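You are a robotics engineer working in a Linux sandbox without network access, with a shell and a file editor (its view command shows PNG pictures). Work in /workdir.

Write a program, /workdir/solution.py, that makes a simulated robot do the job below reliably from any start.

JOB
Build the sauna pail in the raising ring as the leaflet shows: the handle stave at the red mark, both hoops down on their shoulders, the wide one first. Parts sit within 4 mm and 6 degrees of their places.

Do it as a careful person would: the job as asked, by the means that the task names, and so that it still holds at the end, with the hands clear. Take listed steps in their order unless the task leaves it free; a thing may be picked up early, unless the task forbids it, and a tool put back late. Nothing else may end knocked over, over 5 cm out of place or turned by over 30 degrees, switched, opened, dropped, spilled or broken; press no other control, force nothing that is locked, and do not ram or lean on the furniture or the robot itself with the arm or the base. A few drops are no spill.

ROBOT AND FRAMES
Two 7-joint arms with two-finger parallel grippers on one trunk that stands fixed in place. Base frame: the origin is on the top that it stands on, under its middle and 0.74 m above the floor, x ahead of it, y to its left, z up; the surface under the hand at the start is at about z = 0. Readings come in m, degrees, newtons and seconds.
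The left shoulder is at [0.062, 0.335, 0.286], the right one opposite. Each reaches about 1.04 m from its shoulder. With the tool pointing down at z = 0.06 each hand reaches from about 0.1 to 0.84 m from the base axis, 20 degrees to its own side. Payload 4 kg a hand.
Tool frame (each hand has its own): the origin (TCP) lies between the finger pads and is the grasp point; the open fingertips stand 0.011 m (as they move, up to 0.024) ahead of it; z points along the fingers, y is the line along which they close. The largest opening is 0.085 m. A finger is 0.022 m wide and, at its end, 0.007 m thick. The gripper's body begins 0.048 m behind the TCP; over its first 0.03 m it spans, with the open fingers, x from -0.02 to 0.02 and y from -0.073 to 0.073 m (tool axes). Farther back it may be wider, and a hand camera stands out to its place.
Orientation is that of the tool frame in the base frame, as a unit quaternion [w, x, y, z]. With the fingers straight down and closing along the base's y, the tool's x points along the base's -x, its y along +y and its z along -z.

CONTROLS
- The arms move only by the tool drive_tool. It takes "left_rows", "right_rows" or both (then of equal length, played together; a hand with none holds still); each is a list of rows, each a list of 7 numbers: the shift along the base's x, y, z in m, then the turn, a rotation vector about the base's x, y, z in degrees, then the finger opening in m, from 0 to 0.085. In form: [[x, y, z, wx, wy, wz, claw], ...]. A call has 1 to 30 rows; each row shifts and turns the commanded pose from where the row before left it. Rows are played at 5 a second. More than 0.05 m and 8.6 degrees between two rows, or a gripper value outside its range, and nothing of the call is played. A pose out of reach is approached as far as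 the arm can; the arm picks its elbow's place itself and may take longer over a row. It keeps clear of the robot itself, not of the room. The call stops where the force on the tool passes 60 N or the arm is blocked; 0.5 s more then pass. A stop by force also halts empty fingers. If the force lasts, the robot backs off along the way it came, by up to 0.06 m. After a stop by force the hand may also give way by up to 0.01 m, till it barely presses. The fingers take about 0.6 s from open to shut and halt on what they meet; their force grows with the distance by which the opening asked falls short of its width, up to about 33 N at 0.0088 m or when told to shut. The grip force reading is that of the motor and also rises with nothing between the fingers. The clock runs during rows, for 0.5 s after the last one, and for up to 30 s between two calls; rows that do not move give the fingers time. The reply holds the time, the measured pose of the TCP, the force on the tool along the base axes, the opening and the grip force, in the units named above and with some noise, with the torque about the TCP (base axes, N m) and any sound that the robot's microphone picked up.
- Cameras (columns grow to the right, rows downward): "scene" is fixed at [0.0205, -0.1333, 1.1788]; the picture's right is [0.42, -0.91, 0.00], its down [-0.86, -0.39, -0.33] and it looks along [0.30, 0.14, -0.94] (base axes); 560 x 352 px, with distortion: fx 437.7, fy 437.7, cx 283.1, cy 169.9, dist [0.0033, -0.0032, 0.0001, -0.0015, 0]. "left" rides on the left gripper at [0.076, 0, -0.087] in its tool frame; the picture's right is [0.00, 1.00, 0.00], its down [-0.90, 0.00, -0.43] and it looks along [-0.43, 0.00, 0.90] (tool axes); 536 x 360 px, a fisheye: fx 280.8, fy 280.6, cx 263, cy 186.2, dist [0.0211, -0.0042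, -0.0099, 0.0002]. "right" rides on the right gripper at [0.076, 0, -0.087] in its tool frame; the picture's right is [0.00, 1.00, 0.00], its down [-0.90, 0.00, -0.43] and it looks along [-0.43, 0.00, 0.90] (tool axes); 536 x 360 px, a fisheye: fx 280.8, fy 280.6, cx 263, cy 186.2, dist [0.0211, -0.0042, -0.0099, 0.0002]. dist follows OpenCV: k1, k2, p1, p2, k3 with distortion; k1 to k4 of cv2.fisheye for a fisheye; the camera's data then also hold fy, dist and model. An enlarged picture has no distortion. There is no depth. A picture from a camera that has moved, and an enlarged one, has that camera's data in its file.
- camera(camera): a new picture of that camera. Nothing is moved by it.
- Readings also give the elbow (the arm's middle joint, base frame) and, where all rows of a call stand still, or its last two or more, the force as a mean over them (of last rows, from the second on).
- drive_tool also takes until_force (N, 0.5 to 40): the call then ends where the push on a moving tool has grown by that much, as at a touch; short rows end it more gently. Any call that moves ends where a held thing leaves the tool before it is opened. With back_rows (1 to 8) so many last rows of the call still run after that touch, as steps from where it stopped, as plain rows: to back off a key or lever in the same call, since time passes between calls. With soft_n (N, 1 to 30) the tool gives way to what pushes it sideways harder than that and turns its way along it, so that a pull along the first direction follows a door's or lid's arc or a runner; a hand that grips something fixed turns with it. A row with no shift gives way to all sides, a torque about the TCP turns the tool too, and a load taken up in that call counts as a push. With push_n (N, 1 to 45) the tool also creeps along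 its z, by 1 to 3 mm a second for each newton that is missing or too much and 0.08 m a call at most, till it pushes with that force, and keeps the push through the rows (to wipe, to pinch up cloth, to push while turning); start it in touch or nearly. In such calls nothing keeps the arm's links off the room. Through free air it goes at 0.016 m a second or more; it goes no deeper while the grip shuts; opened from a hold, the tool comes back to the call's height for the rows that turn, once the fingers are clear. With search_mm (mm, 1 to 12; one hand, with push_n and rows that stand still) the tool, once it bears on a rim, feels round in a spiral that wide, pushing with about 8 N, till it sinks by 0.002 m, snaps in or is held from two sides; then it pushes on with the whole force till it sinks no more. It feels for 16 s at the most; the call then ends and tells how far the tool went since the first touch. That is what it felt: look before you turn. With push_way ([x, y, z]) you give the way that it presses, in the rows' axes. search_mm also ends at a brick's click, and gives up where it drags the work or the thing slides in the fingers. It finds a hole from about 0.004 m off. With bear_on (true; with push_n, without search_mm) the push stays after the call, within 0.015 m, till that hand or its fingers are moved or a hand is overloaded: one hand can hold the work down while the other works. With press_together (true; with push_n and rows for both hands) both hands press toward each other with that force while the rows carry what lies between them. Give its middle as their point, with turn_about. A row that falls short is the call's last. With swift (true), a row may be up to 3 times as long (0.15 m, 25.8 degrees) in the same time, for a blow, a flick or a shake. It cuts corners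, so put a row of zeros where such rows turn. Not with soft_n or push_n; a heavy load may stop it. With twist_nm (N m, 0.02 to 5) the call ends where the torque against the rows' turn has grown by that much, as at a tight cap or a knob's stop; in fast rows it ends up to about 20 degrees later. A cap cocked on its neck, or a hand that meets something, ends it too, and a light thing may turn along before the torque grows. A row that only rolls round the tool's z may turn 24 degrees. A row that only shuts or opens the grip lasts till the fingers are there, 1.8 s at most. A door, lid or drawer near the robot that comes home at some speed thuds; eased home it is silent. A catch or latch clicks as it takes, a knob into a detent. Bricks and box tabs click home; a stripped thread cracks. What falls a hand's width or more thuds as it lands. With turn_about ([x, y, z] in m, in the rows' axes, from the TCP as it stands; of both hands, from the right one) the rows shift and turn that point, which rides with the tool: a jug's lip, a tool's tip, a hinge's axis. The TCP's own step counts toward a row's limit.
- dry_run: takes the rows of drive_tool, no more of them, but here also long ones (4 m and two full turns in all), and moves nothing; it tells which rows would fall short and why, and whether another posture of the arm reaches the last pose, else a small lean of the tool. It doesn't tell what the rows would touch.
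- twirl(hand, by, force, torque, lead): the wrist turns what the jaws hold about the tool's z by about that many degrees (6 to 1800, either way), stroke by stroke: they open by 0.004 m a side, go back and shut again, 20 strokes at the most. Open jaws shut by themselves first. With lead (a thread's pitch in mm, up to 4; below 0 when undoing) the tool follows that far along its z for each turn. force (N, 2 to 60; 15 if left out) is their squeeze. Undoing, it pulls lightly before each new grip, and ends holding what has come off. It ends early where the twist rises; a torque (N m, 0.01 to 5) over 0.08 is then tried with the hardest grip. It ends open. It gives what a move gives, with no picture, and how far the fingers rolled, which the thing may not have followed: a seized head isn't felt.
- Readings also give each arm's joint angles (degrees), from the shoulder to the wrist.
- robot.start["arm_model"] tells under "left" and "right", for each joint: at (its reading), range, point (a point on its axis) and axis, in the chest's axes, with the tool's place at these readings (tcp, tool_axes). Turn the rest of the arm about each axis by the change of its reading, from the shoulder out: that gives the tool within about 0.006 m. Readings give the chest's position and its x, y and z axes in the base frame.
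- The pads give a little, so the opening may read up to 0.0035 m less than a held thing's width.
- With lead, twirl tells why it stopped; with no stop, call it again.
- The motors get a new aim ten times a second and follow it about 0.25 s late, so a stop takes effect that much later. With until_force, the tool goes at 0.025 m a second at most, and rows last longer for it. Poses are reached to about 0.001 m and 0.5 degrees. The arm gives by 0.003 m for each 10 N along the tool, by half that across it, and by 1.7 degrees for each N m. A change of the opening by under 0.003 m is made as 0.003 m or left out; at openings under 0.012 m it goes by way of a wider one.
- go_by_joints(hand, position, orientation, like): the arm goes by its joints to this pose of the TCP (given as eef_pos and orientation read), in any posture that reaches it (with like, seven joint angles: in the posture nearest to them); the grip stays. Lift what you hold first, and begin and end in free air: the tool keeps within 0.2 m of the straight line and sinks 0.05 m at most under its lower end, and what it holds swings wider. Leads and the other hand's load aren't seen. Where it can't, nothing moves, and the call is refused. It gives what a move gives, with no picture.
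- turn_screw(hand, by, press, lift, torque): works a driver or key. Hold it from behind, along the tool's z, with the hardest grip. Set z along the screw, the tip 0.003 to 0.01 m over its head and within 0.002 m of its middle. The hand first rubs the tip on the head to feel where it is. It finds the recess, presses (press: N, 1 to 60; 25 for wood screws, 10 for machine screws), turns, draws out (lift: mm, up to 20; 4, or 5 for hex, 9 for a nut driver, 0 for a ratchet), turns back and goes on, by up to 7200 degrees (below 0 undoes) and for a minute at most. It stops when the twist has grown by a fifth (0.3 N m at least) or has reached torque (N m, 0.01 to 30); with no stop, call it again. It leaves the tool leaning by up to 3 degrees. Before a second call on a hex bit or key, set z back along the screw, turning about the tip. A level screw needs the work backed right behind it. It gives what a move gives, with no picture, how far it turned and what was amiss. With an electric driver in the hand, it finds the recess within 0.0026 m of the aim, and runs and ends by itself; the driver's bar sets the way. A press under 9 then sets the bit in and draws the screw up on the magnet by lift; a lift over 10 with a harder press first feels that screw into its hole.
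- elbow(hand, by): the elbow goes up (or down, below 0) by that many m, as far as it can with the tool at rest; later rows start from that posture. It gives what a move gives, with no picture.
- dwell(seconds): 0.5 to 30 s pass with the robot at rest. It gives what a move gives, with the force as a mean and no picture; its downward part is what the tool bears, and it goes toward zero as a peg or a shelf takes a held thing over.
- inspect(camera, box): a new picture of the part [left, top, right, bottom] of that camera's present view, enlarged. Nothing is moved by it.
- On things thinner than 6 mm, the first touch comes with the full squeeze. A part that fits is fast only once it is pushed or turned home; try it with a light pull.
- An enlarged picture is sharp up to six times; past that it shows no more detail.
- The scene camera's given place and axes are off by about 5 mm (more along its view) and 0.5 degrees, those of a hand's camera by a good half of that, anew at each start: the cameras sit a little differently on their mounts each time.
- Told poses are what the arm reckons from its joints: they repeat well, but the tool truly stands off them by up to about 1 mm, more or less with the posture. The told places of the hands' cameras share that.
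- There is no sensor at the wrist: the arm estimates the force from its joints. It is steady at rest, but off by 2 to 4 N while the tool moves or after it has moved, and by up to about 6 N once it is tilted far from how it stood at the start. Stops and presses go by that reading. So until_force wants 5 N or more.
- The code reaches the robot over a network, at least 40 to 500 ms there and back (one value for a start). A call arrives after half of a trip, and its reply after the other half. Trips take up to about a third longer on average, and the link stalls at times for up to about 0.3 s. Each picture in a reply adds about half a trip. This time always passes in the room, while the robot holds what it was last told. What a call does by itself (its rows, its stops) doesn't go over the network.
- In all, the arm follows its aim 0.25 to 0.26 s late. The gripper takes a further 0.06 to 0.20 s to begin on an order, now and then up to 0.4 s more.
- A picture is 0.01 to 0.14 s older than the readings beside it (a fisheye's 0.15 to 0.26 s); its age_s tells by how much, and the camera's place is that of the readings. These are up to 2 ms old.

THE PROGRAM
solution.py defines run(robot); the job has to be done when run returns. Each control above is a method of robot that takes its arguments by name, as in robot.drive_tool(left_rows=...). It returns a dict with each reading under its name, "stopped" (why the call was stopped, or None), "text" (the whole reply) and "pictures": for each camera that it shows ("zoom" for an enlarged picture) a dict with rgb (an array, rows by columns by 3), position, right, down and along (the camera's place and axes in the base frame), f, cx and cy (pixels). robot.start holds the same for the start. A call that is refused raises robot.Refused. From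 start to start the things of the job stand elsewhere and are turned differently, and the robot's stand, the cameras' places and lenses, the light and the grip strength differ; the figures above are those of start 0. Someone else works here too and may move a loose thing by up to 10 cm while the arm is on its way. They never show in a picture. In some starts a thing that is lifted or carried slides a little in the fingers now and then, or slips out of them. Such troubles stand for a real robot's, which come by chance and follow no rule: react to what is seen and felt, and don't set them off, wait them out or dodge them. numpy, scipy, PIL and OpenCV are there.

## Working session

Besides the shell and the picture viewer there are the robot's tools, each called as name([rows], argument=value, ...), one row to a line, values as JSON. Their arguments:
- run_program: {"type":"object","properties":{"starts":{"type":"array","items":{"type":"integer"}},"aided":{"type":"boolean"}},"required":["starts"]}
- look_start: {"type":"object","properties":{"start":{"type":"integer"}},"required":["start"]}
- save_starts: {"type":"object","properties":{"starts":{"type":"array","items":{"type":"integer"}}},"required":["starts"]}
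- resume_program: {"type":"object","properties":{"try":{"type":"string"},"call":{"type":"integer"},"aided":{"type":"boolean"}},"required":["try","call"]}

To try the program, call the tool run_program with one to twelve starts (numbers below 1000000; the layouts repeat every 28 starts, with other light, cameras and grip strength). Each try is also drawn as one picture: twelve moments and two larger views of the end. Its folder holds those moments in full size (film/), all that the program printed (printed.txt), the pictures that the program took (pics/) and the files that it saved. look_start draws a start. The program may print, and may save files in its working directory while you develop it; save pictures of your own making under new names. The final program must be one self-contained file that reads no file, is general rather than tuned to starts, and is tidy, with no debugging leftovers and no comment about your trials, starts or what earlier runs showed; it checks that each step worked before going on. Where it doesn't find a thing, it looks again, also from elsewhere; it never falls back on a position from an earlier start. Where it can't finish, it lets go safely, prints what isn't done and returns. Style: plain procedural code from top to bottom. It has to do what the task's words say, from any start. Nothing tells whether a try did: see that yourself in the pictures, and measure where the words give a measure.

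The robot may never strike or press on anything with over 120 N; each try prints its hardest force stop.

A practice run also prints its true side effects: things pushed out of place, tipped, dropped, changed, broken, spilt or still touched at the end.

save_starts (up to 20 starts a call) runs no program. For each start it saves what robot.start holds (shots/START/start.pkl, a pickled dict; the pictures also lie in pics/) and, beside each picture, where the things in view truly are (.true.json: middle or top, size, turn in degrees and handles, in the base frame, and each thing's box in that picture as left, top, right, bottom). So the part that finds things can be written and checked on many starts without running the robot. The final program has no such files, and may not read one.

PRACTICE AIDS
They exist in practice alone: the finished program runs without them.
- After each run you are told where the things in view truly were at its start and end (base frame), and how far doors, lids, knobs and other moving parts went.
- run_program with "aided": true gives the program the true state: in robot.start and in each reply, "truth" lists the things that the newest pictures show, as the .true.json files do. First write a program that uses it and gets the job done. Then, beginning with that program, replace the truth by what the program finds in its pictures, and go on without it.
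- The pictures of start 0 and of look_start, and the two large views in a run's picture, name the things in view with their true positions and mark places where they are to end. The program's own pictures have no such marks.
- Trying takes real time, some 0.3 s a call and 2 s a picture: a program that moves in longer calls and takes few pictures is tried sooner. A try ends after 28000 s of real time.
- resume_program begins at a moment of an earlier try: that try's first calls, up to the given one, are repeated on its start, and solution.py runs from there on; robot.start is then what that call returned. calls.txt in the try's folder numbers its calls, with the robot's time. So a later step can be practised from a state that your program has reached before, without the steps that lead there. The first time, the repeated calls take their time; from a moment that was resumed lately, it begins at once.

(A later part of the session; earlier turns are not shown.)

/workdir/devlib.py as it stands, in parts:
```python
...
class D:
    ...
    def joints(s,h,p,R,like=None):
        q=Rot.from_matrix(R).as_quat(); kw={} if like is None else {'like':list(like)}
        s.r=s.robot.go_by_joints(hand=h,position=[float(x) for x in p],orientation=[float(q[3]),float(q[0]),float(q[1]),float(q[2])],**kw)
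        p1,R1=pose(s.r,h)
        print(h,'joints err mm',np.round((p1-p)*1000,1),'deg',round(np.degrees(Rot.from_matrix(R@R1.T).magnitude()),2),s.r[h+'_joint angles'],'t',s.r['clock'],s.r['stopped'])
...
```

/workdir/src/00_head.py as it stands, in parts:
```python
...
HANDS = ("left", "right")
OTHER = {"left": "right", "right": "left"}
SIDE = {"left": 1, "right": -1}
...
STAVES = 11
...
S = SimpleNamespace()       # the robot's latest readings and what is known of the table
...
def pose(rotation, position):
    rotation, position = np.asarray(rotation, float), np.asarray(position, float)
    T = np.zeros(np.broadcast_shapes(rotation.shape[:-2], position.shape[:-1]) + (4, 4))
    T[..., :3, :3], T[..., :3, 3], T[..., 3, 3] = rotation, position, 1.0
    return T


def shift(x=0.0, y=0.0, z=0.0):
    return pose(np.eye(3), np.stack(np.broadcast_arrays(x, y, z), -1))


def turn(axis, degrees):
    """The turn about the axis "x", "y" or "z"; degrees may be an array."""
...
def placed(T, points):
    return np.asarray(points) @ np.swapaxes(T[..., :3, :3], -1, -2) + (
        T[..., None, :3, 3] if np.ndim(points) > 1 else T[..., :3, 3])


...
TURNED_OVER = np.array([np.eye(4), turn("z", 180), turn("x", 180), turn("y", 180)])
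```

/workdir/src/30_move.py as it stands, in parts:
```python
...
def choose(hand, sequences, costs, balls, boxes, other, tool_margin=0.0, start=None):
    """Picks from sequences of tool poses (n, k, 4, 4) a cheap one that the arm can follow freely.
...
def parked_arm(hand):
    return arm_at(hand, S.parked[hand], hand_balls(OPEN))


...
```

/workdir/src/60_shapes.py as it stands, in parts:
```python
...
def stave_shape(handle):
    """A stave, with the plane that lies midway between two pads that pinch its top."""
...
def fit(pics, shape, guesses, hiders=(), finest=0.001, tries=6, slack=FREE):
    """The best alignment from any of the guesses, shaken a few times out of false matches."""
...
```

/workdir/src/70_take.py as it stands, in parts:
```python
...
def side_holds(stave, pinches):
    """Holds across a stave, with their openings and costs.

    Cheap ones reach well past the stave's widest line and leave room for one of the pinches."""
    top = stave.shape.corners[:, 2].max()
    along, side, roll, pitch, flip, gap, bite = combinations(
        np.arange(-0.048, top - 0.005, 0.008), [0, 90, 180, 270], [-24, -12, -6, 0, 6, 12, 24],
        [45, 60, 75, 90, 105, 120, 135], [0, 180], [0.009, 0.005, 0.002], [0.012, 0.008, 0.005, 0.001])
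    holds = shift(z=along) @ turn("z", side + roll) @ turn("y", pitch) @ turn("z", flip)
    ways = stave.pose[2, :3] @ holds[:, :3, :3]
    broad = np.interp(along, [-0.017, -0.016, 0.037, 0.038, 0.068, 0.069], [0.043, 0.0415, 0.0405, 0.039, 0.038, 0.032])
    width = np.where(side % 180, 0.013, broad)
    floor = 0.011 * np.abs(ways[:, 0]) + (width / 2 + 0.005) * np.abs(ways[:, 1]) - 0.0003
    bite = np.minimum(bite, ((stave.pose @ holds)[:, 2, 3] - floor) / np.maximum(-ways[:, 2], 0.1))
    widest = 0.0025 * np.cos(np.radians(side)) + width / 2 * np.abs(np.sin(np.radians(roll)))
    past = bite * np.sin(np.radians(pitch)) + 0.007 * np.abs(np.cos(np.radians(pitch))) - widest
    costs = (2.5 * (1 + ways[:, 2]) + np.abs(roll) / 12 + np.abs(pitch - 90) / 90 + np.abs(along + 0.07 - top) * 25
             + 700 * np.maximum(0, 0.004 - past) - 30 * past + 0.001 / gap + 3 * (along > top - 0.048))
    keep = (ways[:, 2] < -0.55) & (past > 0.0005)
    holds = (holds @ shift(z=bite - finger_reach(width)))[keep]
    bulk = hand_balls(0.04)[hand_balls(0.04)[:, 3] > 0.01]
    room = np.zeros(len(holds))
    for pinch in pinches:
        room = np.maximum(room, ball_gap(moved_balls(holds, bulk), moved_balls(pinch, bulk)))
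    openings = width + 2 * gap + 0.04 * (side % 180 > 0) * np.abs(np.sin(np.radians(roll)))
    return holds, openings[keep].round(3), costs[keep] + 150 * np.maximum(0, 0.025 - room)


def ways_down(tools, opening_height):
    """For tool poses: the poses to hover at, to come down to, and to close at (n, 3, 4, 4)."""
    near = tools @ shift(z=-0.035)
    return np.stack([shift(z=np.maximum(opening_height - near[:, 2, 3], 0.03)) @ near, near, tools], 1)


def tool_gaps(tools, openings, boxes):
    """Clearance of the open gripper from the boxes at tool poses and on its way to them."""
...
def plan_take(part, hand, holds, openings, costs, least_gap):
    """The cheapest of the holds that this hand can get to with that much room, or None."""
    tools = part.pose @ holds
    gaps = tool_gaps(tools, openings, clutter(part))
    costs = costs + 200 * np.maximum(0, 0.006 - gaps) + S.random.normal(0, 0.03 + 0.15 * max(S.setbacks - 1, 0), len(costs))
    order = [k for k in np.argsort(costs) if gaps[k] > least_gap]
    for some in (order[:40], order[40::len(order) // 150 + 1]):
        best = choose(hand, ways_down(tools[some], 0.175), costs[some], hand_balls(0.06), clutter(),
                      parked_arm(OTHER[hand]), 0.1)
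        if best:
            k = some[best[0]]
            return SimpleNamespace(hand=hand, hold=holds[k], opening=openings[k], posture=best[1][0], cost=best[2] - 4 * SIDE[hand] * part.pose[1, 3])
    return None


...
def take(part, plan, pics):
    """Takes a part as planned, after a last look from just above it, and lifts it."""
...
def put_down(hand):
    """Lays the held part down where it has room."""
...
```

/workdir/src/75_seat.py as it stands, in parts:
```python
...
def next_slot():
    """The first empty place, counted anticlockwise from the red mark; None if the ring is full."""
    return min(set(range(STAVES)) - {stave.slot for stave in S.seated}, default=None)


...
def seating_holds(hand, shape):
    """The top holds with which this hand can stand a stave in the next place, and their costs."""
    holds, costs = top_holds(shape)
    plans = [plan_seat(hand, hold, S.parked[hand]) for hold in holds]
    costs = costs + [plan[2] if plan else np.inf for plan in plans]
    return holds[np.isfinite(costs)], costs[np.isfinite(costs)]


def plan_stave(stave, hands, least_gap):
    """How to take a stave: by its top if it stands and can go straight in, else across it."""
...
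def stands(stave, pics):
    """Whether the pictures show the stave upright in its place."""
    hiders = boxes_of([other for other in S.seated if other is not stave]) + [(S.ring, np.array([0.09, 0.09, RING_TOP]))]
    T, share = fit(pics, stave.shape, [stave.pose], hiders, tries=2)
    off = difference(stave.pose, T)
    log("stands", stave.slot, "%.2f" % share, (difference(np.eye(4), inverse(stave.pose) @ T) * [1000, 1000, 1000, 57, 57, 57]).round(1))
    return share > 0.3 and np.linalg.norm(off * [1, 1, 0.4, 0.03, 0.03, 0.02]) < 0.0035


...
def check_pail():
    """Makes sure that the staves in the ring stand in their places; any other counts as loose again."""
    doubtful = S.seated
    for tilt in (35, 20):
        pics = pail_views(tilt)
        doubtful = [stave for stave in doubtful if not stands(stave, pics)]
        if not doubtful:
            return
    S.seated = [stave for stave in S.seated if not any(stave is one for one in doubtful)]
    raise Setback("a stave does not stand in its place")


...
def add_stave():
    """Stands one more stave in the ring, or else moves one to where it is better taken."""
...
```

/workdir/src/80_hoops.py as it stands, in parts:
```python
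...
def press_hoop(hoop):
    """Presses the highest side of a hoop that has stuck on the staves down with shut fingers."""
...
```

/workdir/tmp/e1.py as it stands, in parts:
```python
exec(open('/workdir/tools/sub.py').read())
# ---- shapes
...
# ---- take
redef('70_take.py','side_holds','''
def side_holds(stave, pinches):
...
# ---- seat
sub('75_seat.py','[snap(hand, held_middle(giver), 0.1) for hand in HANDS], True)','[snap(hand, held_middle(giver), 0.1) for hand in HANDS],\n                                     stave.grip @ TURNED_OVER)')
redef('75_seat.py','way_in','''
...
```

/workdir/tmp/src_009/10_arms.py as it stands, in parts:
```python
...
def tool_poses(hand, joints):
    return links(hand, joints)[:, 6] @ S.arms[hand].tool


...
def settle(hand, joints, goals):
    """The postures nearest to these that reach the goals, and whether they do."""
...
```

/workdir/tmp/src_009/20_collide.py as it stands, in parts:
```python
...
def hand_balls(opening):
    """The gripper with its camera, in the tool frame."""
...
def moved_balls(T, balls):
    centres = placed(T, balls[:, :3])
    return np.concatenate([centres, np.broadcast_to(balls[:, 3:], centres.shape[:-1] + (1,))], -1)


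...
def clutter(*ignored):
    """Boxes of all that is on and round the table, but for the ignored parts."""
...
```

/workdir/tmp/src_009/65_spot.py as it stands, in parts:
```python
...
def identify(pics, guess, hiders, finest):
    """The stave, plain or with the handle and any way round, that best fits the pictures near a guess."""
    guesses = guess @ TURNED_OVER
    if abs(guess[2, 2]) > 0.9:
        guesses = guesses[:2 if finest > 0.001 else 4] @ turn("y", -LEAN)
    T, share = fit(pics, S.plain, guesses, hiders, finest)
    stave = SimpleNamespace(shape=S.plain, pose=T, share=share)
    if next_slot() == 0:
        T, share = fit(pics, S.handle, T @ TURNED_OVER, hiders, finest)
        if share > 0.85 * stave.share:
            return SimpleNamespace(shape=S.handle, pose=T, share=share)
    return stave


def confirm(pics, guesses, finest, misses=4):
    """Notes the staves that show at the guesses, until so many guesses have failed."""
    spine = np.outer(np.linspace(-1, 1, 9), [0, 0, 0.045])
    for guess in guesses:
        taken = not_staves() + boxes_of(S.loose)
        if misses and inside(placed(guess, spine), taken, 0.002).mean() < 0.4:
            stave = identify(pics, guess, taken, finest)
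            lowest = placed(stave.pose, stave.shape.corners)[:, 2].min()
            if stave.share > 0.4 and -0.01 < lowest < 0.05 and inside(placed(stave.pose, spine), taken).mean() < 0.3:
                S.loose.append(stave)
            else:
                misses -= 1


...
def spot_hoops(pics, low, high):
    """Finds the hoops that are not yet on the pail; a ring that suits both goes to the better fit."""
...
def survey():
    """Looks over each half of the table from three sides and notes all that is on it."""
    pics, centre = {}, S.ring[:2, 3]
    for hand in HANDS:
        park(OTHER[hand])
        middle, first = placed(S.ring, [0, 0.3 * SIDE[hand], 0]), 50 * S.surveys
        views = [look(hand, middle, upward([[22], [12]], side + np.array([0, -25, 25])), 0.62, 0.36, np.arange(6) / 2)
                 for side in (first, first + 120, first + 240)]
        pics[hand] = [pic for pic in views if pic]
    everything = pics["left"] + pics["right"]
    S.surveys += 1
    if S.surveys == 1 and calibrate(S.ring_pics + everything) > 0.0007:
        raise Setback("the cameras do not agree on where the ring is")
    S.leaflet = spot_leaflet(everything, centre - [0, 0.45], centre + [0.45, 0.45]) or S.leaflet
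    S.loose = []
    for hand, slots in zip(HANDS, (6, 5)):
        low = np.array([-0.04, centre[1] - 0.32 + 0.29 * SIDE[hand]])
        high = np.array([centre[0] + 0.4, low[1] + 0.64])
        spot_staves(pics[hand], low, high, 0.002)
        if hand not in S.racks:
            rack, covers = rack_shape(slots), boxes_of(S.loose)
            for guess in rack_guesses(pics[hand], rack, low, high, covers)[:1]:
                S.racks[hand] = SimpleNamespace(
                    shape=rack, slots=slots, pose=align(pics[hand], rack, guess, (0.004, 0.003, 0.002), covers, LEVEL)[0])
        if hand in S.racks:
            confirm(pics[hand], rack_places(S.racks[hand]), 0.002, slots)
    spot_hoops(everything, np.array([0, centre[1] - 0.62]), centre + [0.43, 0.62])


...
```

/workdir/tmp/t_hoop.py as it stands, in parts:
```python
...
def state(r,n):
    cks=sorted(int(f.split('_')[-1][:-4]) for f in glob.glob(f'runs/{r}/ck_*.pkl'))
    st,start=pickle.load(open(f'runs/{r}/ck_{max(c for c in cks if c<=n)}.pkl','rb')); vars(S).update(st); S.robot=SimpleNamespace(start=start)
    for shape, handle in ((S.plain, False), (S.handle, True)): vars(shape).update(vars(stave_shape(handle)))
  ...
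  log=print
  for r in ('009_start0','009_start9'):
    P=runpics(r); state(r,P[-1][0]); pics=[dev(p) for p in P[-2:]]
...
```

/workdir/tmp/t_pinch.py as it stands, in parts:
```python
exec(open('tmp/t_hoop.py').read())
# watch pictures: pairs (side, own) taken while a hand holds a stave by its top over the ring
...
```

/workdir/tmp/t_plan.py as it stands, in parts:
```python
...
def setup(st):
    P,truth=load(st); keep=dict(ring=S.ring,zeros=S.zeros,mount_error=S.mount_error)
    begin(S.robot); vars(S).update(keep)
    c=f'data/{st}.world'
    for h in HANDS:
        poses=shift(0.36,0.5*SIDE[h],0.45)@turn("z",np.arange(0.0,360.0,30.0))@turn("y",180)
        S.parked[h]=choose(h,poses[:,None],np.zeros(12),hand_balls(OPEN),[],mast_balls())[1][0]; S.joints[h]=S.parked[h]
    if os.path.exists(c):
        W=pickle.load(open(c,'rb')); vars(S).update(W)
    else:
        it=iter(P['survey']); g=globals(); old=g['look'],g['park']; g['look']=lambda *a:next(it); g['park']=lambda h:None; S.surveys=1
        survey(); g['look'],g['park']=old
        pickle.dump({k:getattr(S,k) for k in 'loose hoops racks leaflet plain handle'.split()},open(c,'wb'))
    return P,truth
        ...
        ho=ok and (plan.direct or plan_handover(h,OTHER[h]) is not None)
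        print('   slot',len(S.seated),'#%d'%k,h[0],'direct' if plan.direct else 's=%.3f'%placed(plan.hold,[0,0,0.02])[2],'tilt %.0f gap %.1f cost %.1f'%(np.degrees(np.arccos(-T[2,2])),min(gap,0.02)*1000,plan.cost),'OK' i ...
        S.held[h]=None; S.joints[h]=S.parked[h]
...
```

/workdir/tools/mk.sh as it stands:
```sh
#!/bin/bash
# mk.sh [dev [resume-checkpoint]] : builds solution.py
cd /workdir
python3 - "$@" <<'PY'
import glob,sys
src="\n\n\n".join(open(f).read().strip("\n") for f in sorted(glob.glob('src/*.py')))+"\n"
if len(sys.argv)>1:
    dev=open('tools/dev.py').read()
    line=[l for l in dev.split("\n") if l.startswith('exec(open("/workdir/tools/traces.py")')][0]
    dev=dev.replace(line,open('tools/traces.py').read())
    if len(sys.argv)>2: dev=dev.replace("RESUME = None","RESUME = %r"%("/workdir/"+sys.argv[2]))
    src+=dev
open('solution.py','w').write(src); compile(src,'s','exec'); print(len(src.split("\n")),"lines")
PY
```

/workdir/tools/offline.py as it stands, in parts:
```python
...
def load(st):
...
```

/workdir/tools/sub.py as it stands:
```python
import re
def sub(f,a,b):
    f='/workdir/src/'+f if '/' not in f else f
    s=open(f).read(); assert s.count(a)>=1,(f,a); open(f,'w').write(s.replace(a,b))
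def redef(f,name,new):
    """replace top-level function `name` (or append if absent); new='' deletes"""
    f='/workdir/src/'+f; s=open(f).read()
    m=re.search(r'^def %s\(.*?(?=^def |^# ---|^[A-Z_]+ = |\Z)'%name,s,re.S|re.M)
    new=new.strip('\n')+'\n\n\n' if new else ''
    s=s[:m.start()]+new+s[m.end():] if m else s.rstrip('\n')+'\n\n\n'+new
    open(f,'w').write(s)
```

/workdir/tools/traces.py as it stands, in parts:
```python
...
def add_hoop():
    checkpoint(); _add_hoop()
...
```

```bash
cd /workdir && python3 - <<'E'
exec(open('/workdir/tools/sub.py').read())
sub('75_seat.py','np.linalg.norm(off * [1, 1, 0.4, 0.03, 0.03, 0.02]) < 0.0035','np.linalg.norm(off * [1, 1, 0.4, 0.03, 0.03, 0.02]) < (0.005 if stave.slot else 0.0035)')
sub('75_seat.py','for tilt in (35, 20):','for tilt in (35, 20, 48):')
sub('/workdir/tmp/t_plan.py',"'tilt %.0f gap %.1f cost %.1f'%(np.degrees(np.arccos(-T[2,2])),","'tips %.1f tilt %.0f gap %.1f cost %.1f'%(1000*(moved_balls(T,hand_balls(0.041))[:,2:]@[1,-1]).min(),np.degrees(np.arccos(-T[2,2])),")
sub('/workdir/tmp/t_plan.py',"        W=pickle.load(open(c,'rb')); vars(S).update(W)\n","        W=pickle.load(open(c,'rb')); vars(S).update(W)\n        for shape, handle in ((S.plain, False), (S.handle, True)): vars(shape).update(vars(stave_shape(handle)))\n")
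E
export OMP_NUM_THREADS=1; (timeout 560 python3 tmp/t_plan.py 0 > tmp/p0.txt 2>&1 & timeout 560 python3 tmp/t_plan.py 1 > tmp/p1.txt 2>&1; wait); cat tmp/p0.txt tmp/p1.txt | cut -c1-110
```

```text
0 11 [array([0.002, 0.   ]), array([ 0.001, -0.001])]
   DRAG [0.209 0.392 0.004] [(array([0.02, 0.  , 0.  ]), np.float64(3.3)), (array([0.02, 0.  , 0.  ]), np.floa
   slot 0 #0 l s=-0.048 tips 0.0 tilt 13 gap 20.0 cost 6.6 OK 0.7+0.3s
   slot 1 #5 l s=-0.049 tips 0.9 tilt 30 gap 4.8 cost 5.6 OK 0.7+0.2s
   slot 2 #2 l direct tips 98.4 tilt 11 gap 13.4 cost 1.0 OK 0.5+0.0s
   slot 3 #1 l direct tips 98.9 tilt 11 gap 20.0 cost 0.6 OK 0.7+0.0s
   slot 4 #3 l direct tips 98.5 tilt 11 gap 20.0 cost 1.1 OK 0.7+0.0s
   slot 5 #7 r direct tips 100.0 tilt 3 gap 20.0 cost 1.5 OK 0.7+0.0s
   slot 6 #6 r s=-0.016 tips -0.2 tilt 5 gap 20.0 cost 1.6 OK 2.2+0.4s
   slot 7 #4 l s=-0.016 tips 0.1 tilt 20 gap 14.6 cost 0.9 OK 6.4+0.4s
   slot 8 #10 r s=-0.016 tips -0.2 tilt 4 gap 20.0 cost -0.0 OK 1.4+0.4s
   slot 9 #9 r s=-0.016 tips 6.2 tilt 26 gap 7.4 cost 0.3 OK 4.8+0.4s
   slot 10 #8 r s=-0.016 tips 0.0 tilt 15 gap 20.0 cost -0.1 OK 5.2+0.2s
2 11 [array([0., 0.]), array([-0.001, -0.001])]
   slot 0 #0 l s=0.056 tips 0.1 tilt 4 gap 16.6 cost 0.8 OK 1.0+0.3s
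   slot 1 #5 l direct tips 98.9 tilt 11 gap 20.0 cost 3.4 OK 0.4+0.0s
   slot 2 #2 l direct tips 99.2 tilt 11 gap 20.0 cost -0.1 OK 0.6+0.0s
   slot 3 #4 r s=0.040 tips 0.1 tilt 3 gap 5.1 cost 9.5 OK 1.0+0.4s
   slot 4 #7 r s=-0.016 tips -0.1 tilt 8 gap 6.1 cost 3.4 OK 4.0+0.4s
   slot 5 #1 l s=-0.008 tips 8.6 tilt 22 gap 8.2 cost -1.1 OK 5.0+0.4s
   slot 6 #3 l s=-0.016 tips 0.5 tilt 14 gap 7.5 cost 3.2 OK 1.4+0.4s
   slot 7 #10 l s=-0.016 tips 0.6 tilt 17 gap 20.0 cost 4.2 OK 1.6+0.4s
   slot 8 #9 r s=-0.016 tips 0.5 tilt 14 gap 20.0 cost 2.4 OK 1.4+0.4s
   slot 9 #8 r s=-0.010 tips 0.2 tilt 10 gap 6.7 cost 1.2 OK 4.8+0.3s
   slot 10 #6 l s=-0.016 tips -0.1 tilt 6 gap 19.1 cost 2.6 OK 1.4+0.2s
5 11 [array([0.001, 0.   ]), array([-0.001,  0.   ])]
   slot 0 #0 l s=0.064 tips 0.1 tilt 2 gap 20.0 cost 1.6 OK 1.5+0.3s
   slot 1 #5 r s=-0.019 tips 10.9 tilt 15 gap 9.7 cost 1.2 OK 4.4+0.2s
   slot 2 #8 r direct tips 98.4 tilt 17 gap 20.0 cost 0.7 OK 0.6+0.0s
   slot 3 #6 r s=-0.016 tips -0.2 tilt 5 gap 20.0 cost 2.0 OK 1.5+0.4s
   slot 4 #7 r s=-0.008 tips 26.9 tilt 15 gap 3.7 cost 1.6 OK 6.6+0.4s
   slot 5 #2 l s=-0.032 tips -0.5 tilt 1 gap 4.0 cost 1.7 OK 3.3+0.3s
   slot 6 #4 r s=-0.016 tips -0.2 tilt 4 gap 16.8 cost 3.1 OK 1.3+0.4s
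   slot 7 #1 r s=-0.016 tips -0.3 tilt 1 gap 20.0 cost 2.0 OK 2.1+0.4s
   slot 8 #3 r s=-0.016 tips 3.2 tilt 17 gap 20.0 cost 1.8 OK 5.1+0.4s
   slot 9 #10 r s=-0.016 tips -0.3 tilt 1 gap 20.0 cost 0.7 OK 1.4+0.4s
   DRAG [ 0.228 -0.435  0.006] [(array([-0.019,  0.005,  0.   ]), np.float64(3.1)), (array([-0.019,  0.005,  0
   slot 10 #9 r s=-0.039 tips 0.2 tilt 14 gap 7.3 cost 2.6 OK 1.2+0.2s
9 11 [array([ 0.001, -0.   ]), array([-0.002, -0.001])]
   slot 0 #0 l s=-0.048 tips 0.4 tilt 15 gap 20.0 cost 6.4 OK 0.9+0.3s
   slot 1 #5 l s=0.040 tips 0.0 tilt 2 gap 4.0 cost 6.1 OK 1.4+0.2s
   slot 2 #3 l direct tips 99.2 tilt 3 gap 20.0 cost 1.1 OK 0.6+0.0s
   slot 3 #1 l direct tips 98.4 tilt 11 gap 20.0 cost 0.7 OK 0.7+0.0s
   slot 4 #4 l direct tips 90.5 tilt 4 gap 20.0 cost 1.1 OK 0.8+0.0s
   slot 5 #8 r direct tips 98.7 tilt 12 gap 20.0 cost 1.3 OK 0.7+0.0s
   slot 6 #6 l s=-0.016 tips 0.1 tilt 5 gap 18.4 cost 2.0 OK 2.5+0.4s
   slot 7 #2 l s=0.008 tips -0.2 tilt 2 gap 6.8 cost 0.4 OK 2.5+0.4s
   slot 8 #9 r s=-0.031 tips 0.2 tilt 14 gap 5.6 cost 2.1 OK 1.6+0.4s
   slot 9 #7 l s=-0.016 tips -0.3 tilt 1 gap 7.4 cost 3.7 OK 1.7+0.3s
   slot 10 #10 r s=-0.048 tips -0.3 tilt 6 gap 20.0 cost 3.0 OK 0.5+0.2s
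12 11 [array([-0.,  0.]), array([-0.,  0.])]
   slot 0 #0 l s=0.072 tips 0.7 tilt 2 gap 8.5 cost 0.8 OK 1.2+0.3s
   slot 1 #6 r s=-0.016 tips -0.2 tilt 3 gap 5.2 cost 2.6 OK 0.8+0.2s
   slot 2 #4 l direct tips 98.4 tilt 11 gap 20.0 cost 1.0 OK 0.6+0.0s
   slot 3 #9 r direct tips 100.3 tilt 3 gap 20.0 cost 1.6 OK 0.7+0.0s
   slot 4 #3 r s=-0.008 tips -0.3 tilt 1 gap 20.0 cost 3.2 OK 3.4+0.4s
   slot 5 #5 l s=-0.016 tips -0.2 tilt 4 gap 20.0 cost 1.4 OK 1.8+0.4s
   slot 6 #2 l s=-0.016 tips 0.9 tilt 30 gap 20.0 cost 4.1 OK 3.7+0.4s
   slot 7 #1 l s=-0.011 tips 10.8 tilt 11 gap 7.8 cost -0.6 OK 4.0+0.4s
   slot 8 #8 l s=-0.016 tips -0.2 tilt 4 gap 20.0 cost 3.7 OK 1.0+0.4s
   slot 9 #10 r s=-0.018 tips 1.1 tilt 44 gap 19.5 cost 1.5 OK 2.1+0.3s
   slot 10 #7 l s=-0.016 tips 2.1 tilt 19 gap 9.9 cost 1.8 OK 4.8+0.2s
1 11 [array([ 0., -0.]), array([-0.   , -0.002])]
   slot 0 #0 l s=0.056 tips 0.1 tilt 5 gap 9.4 cost 0.7 OK 1.3+0.3s
   slot 1 #5 l s=-0.008 tips -0.3 tilt 2 gap 9.5 cost 0.3 OK 5.2+0.2s
   slot 2 #2 l direct tips 98.2 tilt 12 gap 13.2 cost 1.6 OK 1.2+0.0s
   slot 3 #3 l direct tips 98.2 tilt 18 gap 20.0 cost 1.9 OK 1.3+0.0s
   slot 4 #1 l s=-0.014 tips 42.0 tilt 45 gap 15.5 cost 3.8 NO HANDOVER 4.6+0.3s
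   slot 5 #10 r direct tips 98.9 tilt 17 gap 12.7 cost 1.9 OK 1.3+0.0s
   slot 6 #9 r direct tips 98.8 tilt 17 gap 20.0 cost 1.5 OK 1.3+0.0s
   slot 7 #7 l s=-0.047 tips 0.3 tilt 14 gap 4.1 cost 3.5 OK 2.2+0.4s
   slot 8 #4 l s=-0.022 tips 1.4 tilt 53 gap 15.1 cost 6.5 OK 8.4+0.4s
   slot 9 #8 r s=-0.016 tips -0.1 tilt 5 gap 9.1 cost 2.0 OK 2.6+0.3s
   slot 10 #6 l s=-0.048 tips 0.8 tilt 29 gap 2.4 cost 5.3 OK 1.5+0.2s
4 11 [array([-0.001,  0.   ]), array([-0.002,  0.001])]
   slot 0 #0 l s=-0.032 tips -0.4 tilt 3 gap 8.5 cost 1.5 OK 1.2+0.3s
   slot 1 #5 r s=-0.048 tips 0.2 tilt 23 gap 3.2 cost 8.1 OK 2.1+0.2s
   slot 2 #4 l direct tips 98.5 tilt 12 gap 20.0 cost 0.3 OK 0.7+0.0s
   slot 3 #7 r direct tips 99.9 tilt 3 gap 13.4 cost 1.6 OK 0.8+0.0s
   slot 4 #8 r direct tips 100.1 tilt 3 gap 20.0 cost 1.3 OK 0.7+0.0s
   slot 5 #6 l s=-0.016 tips -0.1 tilt 5 gap 20.0 cost 2.6 OK 1.4+0.4s
   slot 6 #3 l s=-0.050 tips 1.0 tilt 43 gap 4.4 cost 5.8 OK 1.4+0.4s
   slot 7 #2 l s=-0.009 tips 28.9 tilt 16 gap 6.4 cost -0.4 OK 6.9+0.4s
   slot 8 #9 l s=-0.024 tips -0.4 tilt 3 gap 20.0 cost 2.7 OK 2.6+0.4s
   slot 9 #10 r s=-0.016 tips -0.1 tilt 6 gap 20.0 cost 2.3 OK 2.1+0.3s
   slot 10 #1 l s=-0.048 tips 0.3 tilt 14 gap 2.9 cost 3.3 OK 1.3+0.2s
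7 11 [array([ 0.   , -0.001]), array([-0.002, -0.002])]
   slot 0 #0 l s=-0.024 tips 0.3 tilt 16 gap 6.0 cost 4.6 OK 1.2+0.3s
   slot 1 #5 l s=-0.016 tips -0.2 tilt 6 gap 16.4 cost 3.2 OK 0.9+0.2s
   slot 2 #3 l direct tips 99.6 tilt 3 gap 20.0 cost 1.1 OK 0.6+0.0s
   slot 3 #8 r direct tips 98.9 tilt 12 gap 14.0 cost 0.6 OK 0.7+0.0s
   slot 4 #7 r direct tips 98.5 tilt 12 gap 20.0 cost 1.0 OK 0.7+0.0s
   slot 5 #6 r s=-0.016 tips -0.2 tilt 4 gap 6.3 cost 1.8 OK 1.4+0.4s
   slot 6 #1 l s=-0.027 tips 16.2 tilt 15 gap 9.2 cost 0.4 OK 5.1+0.4s
   slot 7 #2 r s=0.000 tips -0.2 tilt 5 gap 5.9 cost 5.9 OK 0.9+0.4s
   slot 8 #4 l s=-0.048 tips 0.3 tilt 14 gap 3.8 cost 3.9 OK 1.0+0.4s
   slot 9 #9 r s=-0.048 tips 0.8 tilt 29 gap 6.4 cost 3.9 OK 1.1+0.4s
   DRAG [ 0.237 -0.518  0.008] [(array([0.02, 0.  , 0.  ]), np.float64(4.3)), (array([0.02, 0.  , 0.  ]), np.f
   DRAG [ 0.257 -0.518  0.008] [(array([0.02, 0.  , 0.  ]), np.float64(4.3)), (array([0.02, 0.  , 0.  ]), np.f
   DRAG [ 0.277 -0.518  0.008] [(array([0.02, 0.  , 0.  ]), np.float64(4.6)), (array([0.02, 0.  , 0.  ]), np.f
   DRAG [ 0.297 -0.518  0.008] [(array([0.02, 0.  , 0.  ]), np.float64(5.3)), (array([0.02, 0.  , 0.  ]), np.f
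10 11 [array([-0.002, -0.001]), array([-0.001, -0.001])]
   slot 0 #0 l s=0.023 tips 1.0 tilt 29 gap 20.0 cost 4.9 OK 1.9+0.3s
   slot 1 #1 l direct tips 98.4 tilt 12 gap 12.6 cost 2.0 OK 0.4+0.0s
   slot 2 #2 l direct tips 99.2 tilt 11 gap 20.0 cost 0.5 OK 0.6+0.0s
   slot 3 #8 r direct tips 99.5 tilt 12 gap 13.5 cost 1.3 OK 0.7+0.0s
   slot 4 #9 r direct tips 99.3 tilt 12 gap 20.0 cost 0.9 OK 0.8+0.0s
   slot 5 #5 l s=-0.015 tips 0.4 tilt 14 gap 4.3 cost 2.3 OK 2.7+0.4s
   slot 6 #3 r s=-0.008 tips 15.6 tilt 1 gap 5.7 cost 3.0 OK 5.6+0.4s
   slot 7 #4 r s=-0.042 tips -0.4 tilt 3 gap 6.9 cost 3.1 OK 4.6+0.4s
   slot 8 #10 r s=0.008 tips 0.6 tilt 16 gap 11.2 cost 3.7 OK 1.4+0.4s
   slot 9 #6 r s=-0.016 tips -0.2 tilt 4 gap 20.0 cost 1.6 OK 1.7+0.3s
   slot 10 #7 r s=0.009 tips 0.4 tilt 14 gap 3.1 cost 3.7 OK 1.1+0.2s
13 10 [array([-0.001, -0.001]), array([-0.002, -0.001])]
   slot 0 #0 l s=0.064 tips 27.4 tilt 15 gap 6.0 cost -1.1 OK 6.8+0.3s
   slot 1 #2 l s=-0.014 tips 40.9 tilt 45 gap 14.4 cost 0.2 OK 4.6+0.2s
   slot 2 #8 r direct tips 100.1 tilt 3 gap 20.0 cost 2.2 OK 1.8+0.0s
   slot 3 #6 r s=-0.016 tips -0.2 tilt 4 gap 16.5 cost 2.8 OK 2.6+0.2s
   slot 4 #1 l s=-0.048 tips 0.8 tilt 28 gap 20.0 cost 6.0 NO HANDOVER 1.9+0.3s
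   slot 5 #4 l s=-0.039 tips 0.9 tilt 32 gap 20.0 cost 5.3 OK 2.8+0.3s
   slot 6 #9 l s=0.008 tips -0.2 tilt 2 gap 3.3 cost 5.9 OK 4.0+0.3s
   slot 7 #10 r s=-0.040 tips -0.5 tilt 1 gap 6.9 cost 1.9 OK 5.4+0.3s
   DRAG [0.208 0.317 0.007] [(array([-0.065,  0.   ,  0.   ]), np.float64(4.7)), None] 10.1
   DRAG [0.143 0.317 0.007] [(array([0.  , 0.02, 0.  ]), np.float64(5.3)), None] 18.3
   slot 8 #5 l s=0.009 tips 1.1 tilt 31 gap 14.6 cost 7.3 NO HANDOVER 4.6+0.3s
   DRAG [ 0.093 -0.057  0.009] [(array([0.035, 0.   , 0.   ]), np.float64(2.4)), (array([0.035, 0.   , 0.   ])
   DRAG [ 0.128 -0.057  0.009] [(array([0.02, 0.  , 0.  ]), np.float64(1.3)), (array([0.02, 0.  , 0.  ]), np.f
   slot 9 #7 l s=-0.008 tips -0.1 tilt 4 gap 13.5 cost 5.1 OK 1.5+0.3s
```

```bash
cd /workdir && cat > tmp/t_d1.py <<'E'
import sys; sys.argv=sys.argv[:1]
exec(open('tmp/t_plan.py').read())
for st,k in ((0,None),(7,(0.237,-0.518))):
    setup(st)
    stave=[s for s in S.loose if s.shape is S.handle][0] if k is None else min(S.loose,key=lambda s:np.linalg.norm(s.pose[:2,3]-k))
    print(stave.pose.round(3), S.ring[:2,3])
    for hand in HANDS:
        holds,op,costs=side_holds(stave,seating_holds(OTHER[hand],stave.shape)[0]); tools=stave.pose@holds
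        t0=time.time(); gaps=tool_gaps(tools,op,clutter(stave)); ok=gaps>0.001; print(hand,len(holds),ok.sum(),time.time()-t0)
        idx=np.flatnonzero(ok); key=np.c_[tools[idx,:3,3]/0.008,tools[idx,:3,2]*8,tools[idx,:3,0]*8].round(); u=idx[np.unique(key,axis=0,return_index=True)[1]]; print('unique',len(u))
        W=ways_down(tools[u],0.175); good=[]
        for j in range(0,len(u),max(1,len(u)//60)):
            b=choose(hand,W[j:j+1],[0],hand_balls(0.06),clutter(),parked_arm(OTHER[hand]),0.1)
            if b: good.append((round(costs[u[j]],1),round(b[2],1),int(np.degrees(np.arccos(-tools[u[j],2,2])))))
        print(good)
E
OMP_NUM_THREADS=1 python3 tmp/t_d1.py
```

```text
[[ 0.316 -0.948  0.035  0.209]
 [-0.027 -0.046 -0.999  0.392]
 [ 0.948  0.315 -0.04   0.004]
 [ 0.     0.     0.     1.   ]] [ 0.321 -0.06 ]
left 108 84 0.01498866081237793
unique 8
[]
right 108 84 0.015902996063232422
unique 8
[]
[[ 0.169  0.482  0.86   0.237]
 [ 0.314  0.8   -0.511 -0.518]
 [-0.934  0.356 -0.016  0.008]
 [ 0.     0.     0.     1.   ]] [ 0.3195 -0.0608]
left 0 0 0.0003991127014160156
unique 0
[]
right 0 0 0.00047397613525390625
unique 0
[]
```

```bash
cd /workdir && python3 - <<'E'
exec(open('/workdir/tools/sub.py').read())
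sub('70_take.py','(past > 0.0005)','(past > -0.003)')
sub('70_take.py','''    order = [k for k in np.argsort(costs) if gaps[k] > least_gap]
    for some in (order[:40], order[40::len(order) // 150 + 1]):''','''    order = np.argsort(costs)[gaps[np.argsort(costs)] > least_gap]
    alike = np.round(np.c_[tools[order, :3, 3] / 0.012, 6 * tools[order, :3, 2], 2 * tools[order, :3, 0]])
    order = order[np.sort(np.unique(alike, axis=0, return_index=True)[1])]
    for some in (order[:25], order[25:100], order[100::len(order) // 150 + 1]):''')
sub('70_take.py','''            return SimpleNamespace(hand=hand, hold=holds[k], opening=openings[k], posture=best[1][0], cost=best[2] - 4 * SIDE[hand] * part.pose[1, 3])''','''            return SimpleNamespace(hand=hand, hold=holds[k], opening=openings[k], posture=best[1][0],
                                   cost=best[2] - 4 * SIDE[hand] * part.pose[1, 3])''')
sub('65_spot.py','''    stave = SimpleNamespace(shape=S.plain, pose=T, share=share)
    if next_slot() == 0:
        T, share = fit(pics, S.handle, T @ TURNED_OVER, hiders, finest)
        if share > 0.85 * stave.share:
            return SimpleNamespace(shape=S.handle, pose=T, share=share)
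    return stave''','''    stave = SimpleNamespace(shape=S.plain, pose=T, share=share)
    if next_slot() == 0:
        T, share = fit(pics, S.handle, T @ TURNED_OVER, hiders, finest)
        if share > 0.85 * stave.share:
            stave = SimpleNamespace(shape=S.handle, pose=T, share=share)
    lowest = placed(stave.pose, stave.shape.corners)[:, 2].min()
    stave.pose = shift(z=np.clip(-lowest, 0, 0.004)) @ stave.pose
    return stave''')
sub('65_spot.py','-0.01 < lowest < 0.05','-0.006 < lowest < 0.05')
E
rm data/*.world; export OMP_NUM_THREADS=1; (timeout 560 python3 tmp/t_plan.py 0 > tmp/p0.txt 2>&1 & timeout 560 python3 tmp/t_plan.py 1 > tmp/p1.txt 2>&1; wait); cat tmp/p0.txt tmp/p1.txt | grep -v "cost [-0-4]\.. OK\|cost -.\.. OK" | cut -c1-130
```

```text
0 11 [array([0.002, 0.   ]), array([ 0.001, -0.001])]
   slot 1 #5 l s=-0.048 tips 0.9 tilt 30 gap 4.1 cost 5.0 OK 2.0+0.2s
2 11 [array([0., 0.]), array([-0.001, -0.001])]
   slot 3 #4 r s=0.040 tips 0.1 tilt 3 gap 5.1 cost 8.4 OK 2.2+0.4s
5 11 [array([0.001, 0.   ]), array([-0.001,  0.   ])]
   DRAG [ 0.228 -0.435  0.007] [(array([-0.019,  0.005,  0.   ]), np.float64(3.1)), (array([-0.019,  0.005,  0.   ]), np.float64(3
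9 11 [array([ 0.001, -0.   ]), array([-0.002, -0.001])]
   slot 0 #0 r s=0.056 tips 0.1 tilt 6 gap 20.0 cost 5.3 OK 4.0+0.3s
   slot 1 #5 l s=0.040 tips 0.0 tilt 2 gap 4.0 cost 6.1 OK 1.9+0.2s
12 11 [array([-0.,  0.]), array([-0.,  0.])]
   slot 6 #2 l s=-0.022 tips 1.0 tilt 31 gap 20.0 cost 5.3 OK 5.9+0.4s
1 11 [array([ 0., -0.]), array([-0.   , -0.002])]
   slot 4 #1 l s=-0.022 tips 34.0 tilt 45 gap 7.5 cost 3.8 NO HANDOVER 5.9+0.3s
   slot 8 #6 l s=-0.048 tips 0.9 tilt 29 gap 3.6 cost 6.8 OK 2.4+0.4s
   slot 9 #4 l s=-0.022 tips 1.4 tilt 53 gap 14.4 cost 6.0 OK 8.5+0.3s
4 11 [array([-0.001,  0.   ]), array([-0.002,  0.001])]
   slot 1 #5 r s=-0.048 tips 0.2 tilt 23 gap 5.1 cost 7.4 OK 3.3+0.2s
7 11 [array([ 0.   , -0.001]), array([-0.002, -0.002])]
10 12 [array([-0.002, -0.001]), array([-0.001, -0.001])]
   slot 10 #10 r s=0.004 tips 9.2 tilt 30 gap 5.6 cost 5.3 NO HANDOVER 3.8+0.2s
13 11 [array([-0.001, -0.001]), array([-0.002, -0.001])]
   slot 4 #6 r s=-0.016 tips -0.2 tilt 4 gap 16.5 cost 5.2 NO HANDOVER 5.2+0.1s
   slot 7 #7 l s=0.008 tips 0.8 tilt 23 gap 20.0 cost 8.2 NO HANDOVER 7.4+2.0s
   slot 8 #9 l s=0.008 tips -0.2 tilt 2 gap 3.3 cost 5.7 OK 4.6+0.4s
   DRAG [0.208 0.317 0.007] [(array([-0.065,  0.   ,  0.   ]), np.float64(4.7)), None] 7.2
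   slot 10 #5 l s=-0.002 tips 1.3 tilt 47 gap 4.4 cost 11.8 NO HANDOVER 5.7+0.2s
```

```bash
cd /workdir && python3 - <<'E'
exec(open('/workdir/tools/sub.py').read())
sub('65_spot.py','''    spot_hoops(everything,''','''    S.loose = sorted(S.loose, key=lambda stave: (stave.shape is S.plain, -stave.share))[:STAVES - len(S.seated)]
    spot_hoops(everything,''')
E
cat > tmp/stub.py <<'E'
exec(open('tmp/t_hoop.py').read())
class Stub:
    class Refused(Exception): pass
    def __init__(s,start): s.start=start
    def drive_tool(s,**kw):
        for h in HANDS:
            if h+'_rows' in kw:
                r=np.array(kw[h+'_rows']); assert np.abs(r[:,:3]).max()<0.05 and np.abs(r[:,3:6]).max()<8.6 and len(r)<=30
                t=r.sum(0); G=S.tool[h].copy(); G[:3,:3]=Rotation.from_rotvec(np.radians(t[3:6])).as_matrix()@G[:3,:3]; G[:3,3]+=t[:3]
                j,ok=settle(h,S.joints[h][None],G[None]); S.joints[h]=j[0]; S.tool[h]=G; S.width[h]=max(r[-1,6],s.thick)
                print('  drive',h,(t[:3]*1000).round(1),t[3:6].round(1),r[-1,6],ok[0],'rel',(G[:3,3]-S.ring[:3,3]).round(4), '' if S.held[h] is None else (G@S.held[h].grip)[:3,3]-S.ring[:3,3])
    def go_by_joints(s,hand,like,**k):
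        S.joints[hand]=np.array(like)+S.zeros[hand]; S.tool[hand]=tool_poses(hand,S.joints[hand][None])[0]
note=lambda r:None
snap=lambda *a:1
close_views=lambda *a:[]
fit=lambda pics,shape,g,*a,**k:(g[0],0.9)
align=lambda pics,shape,g,*a,**k:(g,0.9)
def st(r,n): state(r,n); S.robot=Stub(S.robot.start); S.setbacks=0
if sys.argv[0].endswith('stub.py'):
    st('009_start0',576); S.robot.thick=0.0035
    hoop=S.hoops[1]; seq=[S.ring@shift(0,0.002,0.119)@turn('x',-13),S.ring@shift(0,0,0.11)@turn('x',4),S.ring@shift(0,0,0.103)]
    find_on_pail=lambda *a:seq.pop(0)
    add_hoop(); print(S.hoops_on)
    S.hoops_on=0; S.hoops[0].pose=S.ring@shift(z=0.06)@turn('y',-4); press_hoop(S.hoops[0])
    st('009_start0',275); S.robot.thick=0.0097; s=S.loose[0]; p=plan_stave(s,HANDS,0.001); take(s,p,[]); t0=time.time(); put_down(p.hand); print(s.pose,time.time()-t0)
    S.leaflet and check_pail(); S.loose.pop(0); add_stave()
E
OMP_NUM_THREADS=1 python3 tmp/stub.py 2>&1 | cut -c1-150
```

```text
  drive right [0. 0. 0.] [0. 0. 0.] 0.026 True rel [ 0.1719 -0.365   0.175 ] 
  drive right [   0.    -0.  -109.2] [0. 0. 0.] 0.026 True rel [ 0.1719 -0.365   0.0658] 
  drive right [ -0.   0. -35.] [-0.  0.  0.] 0.026 True rel [ 0.1719 -0.365   0.0308] 
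  drive right [0. 0. 0.] [0. 0. 0.] 0.0 True rel [ 0.1719 -0.365   0.0308] 
  drive right [  0.   0. 141.] [0. 0. 0.] 0.0 True rel [ 0.1719 -0.365   0.1718] [ 0.2427 -0.3641  0.148 ]
  drive right [ 0.  0. -0.] [-0.  0. -0.] 0.0 True rel [-0.017  -0.0633  0.2575] [0.0006 0.0023 0.2264]
  drive right [  0.3   1.  -95. ] [-0.  0. -0.] 0.0 True rel [-0.0168 -0.0624  0.1625] [0.0009 0.0032 0.1314]
  drive right [-1.1 -4.1 -3. ] [-0. -0. -0.] 0.0 True rel [-0.0178 -0.0664  0.1595] [-0.0002 -0.0008  0.1284]
  drive right [-0.4 -1.5 -8.3] [ 2.9 -0.8 -0. ] 0.0 True rel [-0.0183 -0.068   0.1512] [-0.0002 -0.0009  0.1237]
  drive right [0. 0. 0.] [0. 0. 0.] 0.016 True rel [-0.0183 -0.068   0.1512] [-0.0002 -0.0009  0.1237]
  drive right [ 0.5  2.  39.9] [0. 0. 0.] 0.016 True rel [-0.0177 -0.066   0.1911] 
  drive right [ 0.   0.  43.4] [0. 0. 0.] 0.016 True rel [-0.0177 -0.066   0.2345] 
  drive right [0. 0. 0.] [0. 0. 0.] 0.026 True rel [-0.     -0.0538  0.2222] 
  drive right [  0.   0. -30.] [-0.  0. -0.] 0.026 True rel [-0.     -0.0538  0.1922] 
  drive right [ -0.   -7.9 -34.1] [ 0. -0.  0.] 0.026 True rel [-0.     -0.0616  0.1581] 
  drive right [0. 0. 0.] [0. 0. 0.] 0.0 True rel [-0.     -0.0616  0.1581] 
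  drive right [  0.    0.  114.9] [0. 0. 0.] 0.0 True rel [-0.     -0.0616  0.2731] [0.     0.002  0.2339]
  drive right [ 0.  0. -0.] [-0.  0. -0.] 0.0 True rel [-0.017  -0.0633  0.2575] [0.0006 0.0023 0.2264]
  drive right [  0.3   1.  -95. ] [-0. -0. -0.] 0.0 True rel [-0.0168 -0.0624  0.1625] [0.0009 0.0032 0.1314]
  drive right [-1.1 -4.1 -3. ] [ 0. -0. -0.] 0.0 True rel [-0.0178 -0.0664  0.1595] [-0.0002 -0.0008  0.1284]
  drive right [-0.4 -1.5 -8.3] [ 2.9 -0.8  0. ] 0.0 True rel [-0.0183 -0.068   0.1512] [-0.0002 -0.0009  0.1237]
  drive right [0. 0. 0.] [0. 0. 0.] 0.016 True rel [-0.0183 -0.068   0.1512] [-0.0002 -0.0009  0.1237]
  drive right [ 0.5  2.  39.9] [0. 0. 0.] 0.016 True rel [-0.0177 -0.066   0.1911] 
  drive right [ 0.   0.  43.4] [0. 0. 0.] 0.016 True rel [-0.0177 -0.066   0.2345] 
  drive left [0. 0. 0.] [0. 0. 0.] 0.0 True rel [0.0151 0.0843 0.2932] 
  drive left [  -0.   -0. -140.] [ 0. -0.  0.] 0.0 True rel [0.0151 0.0843 0.1532] 
  drive left [  0.3   1.5 -30. ] [0. 0. 0.] 0.0 True rel [0.0153 0.0858 0.1232] 
  drive left [ -0.2  -1.3 150. ] [-0.  0.  0.] 0.0 True rel [0.0151 0.0845 0.2732] 
  drive left [-0.  -0.2 20. ] [-0.  0.  0.] 0.0 True rel [0.0151 0.0843 0.2932] 
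2
  drive left [0. 0. 0.] [0. 0. 0.] 0.0 True rel [0.0876 0.0323 0.2451] 
  drive left [   0.   -0. -140.] [ 0.  0. -0.] 0.0 True rel [0.0876 0.0323 0.1051] 
  drive left [  1.4   0.5 -30. ] [0. 0. 0.] 0.0 True rel [0.089  0.0328 0.0751] 
  drive left [ -1.2  -0.5 150. ] [0. 0. 0.] 0.0 True rel [0.0878 0.0323 0.2251] 
  drive left [-0.2 -0.1 20. ] [0. 0. 0.] 0.0 True rel [0.0876 0.0323 0.2451] 
  drive left [0. 0. 0.] [0. 0. 0.] 0.026 True rel [0.0255 0.2948 0.1864] 
  drive left [ -0.  -0. -30.] [ 0.  0. -0.] 0.026 True rel [0.0255 0.2948 0.1564] 
  drive left [ -7.5   1.9 -34.1] [ 0.  0. -0.] 0.026 True rel [0.018  0.2968 0.1223] 
  drive left [0. 0. 0.] [0. 0. 0.] 0.0 True rel [0.018  0.2968 0.1223] 
  drive left [  0.    0.  135.2] [0. 0. 0.] 0.0 True rel [0.018  0.2968 0.2574] [0.0142 0.3002 0.1988]
  drive left [   0.    0. -150.] [-0.  0. -0.] 0.0 True rel [-0.0898  0.3832  0.0857] [-0.1298  0.3601  0.0493]
  drive left [0. 0. 0.] [0. 0. 0.] 0.0277 True rel [-0.0898  0.3832  0.0857] [-0.1298  0.3601  0.0493]
  drive left [23.6 13.6 29.3] [0. 0. 0.] 0.0277 True rel [-0.0661  0.3968  0.115 ] 
  drive left [ 0.   0.  48.2] [0. 0. 0.] 0.0277 True rel [-0.0661  0.3968  0.1632] 
[[ 0.4995  0.5092  0.7009  0.1912]
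 [-0.8663  0.2936  0.4041  0.2999]
 [ 0.     -0.809   0.5878  0.0493]
 [ 0.      0.      0.      1.    ]] 1.0676751136779785
Traceback (most recent call last):
  File "/workdir/tmp/stub.py", line 27, in <module>
    S.leaflet and check_pail(); S.loose.pop(0); add_stave()
                                                ~~~~~~~~~^^
  File "src/75_seat.py", line 230, in add_stave
    pics = study(hand, stave)
  File "src/65_spot.py", line 260, in study
    spot_staves(pics, middle[:2] - 0.09, middle[:2] + 0.09, 0.001)
    ~~~~~~~~~~~^^^^^^^^^^^^^^^^^^^^^^^^^^^^^^^^^^^^^^^^^^^^^^^^^^^
  File "src/65_spot.py", line 182, in spot_staves
    confirm(pics, standing_guesses(pics, low, high), finest)
                  ~~~~~~~~~~~~~~~~^^^^^^^^^^^^^^^^^
  File "src/65_spot.py", line 135, in standing_guesses
    top = least_plan(plans).clip(-0.2, 0.5) * (np.isfinite(plans).sum(0) > 1)
          ~~~~~~~~~~^^^^^^^
  File "src/65_spot.py", line 18, in least_plan
    return np.nan_to_num(np.fmin.reduce(plans))
                         ~~~~~~~~~~~~~~^^^^^^^
ValueError: zero-size array to reduction operation fmin which has no identity
```

```bash
cd /workdir && tools/mk.sh dev
```

```text
2016 lines
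```

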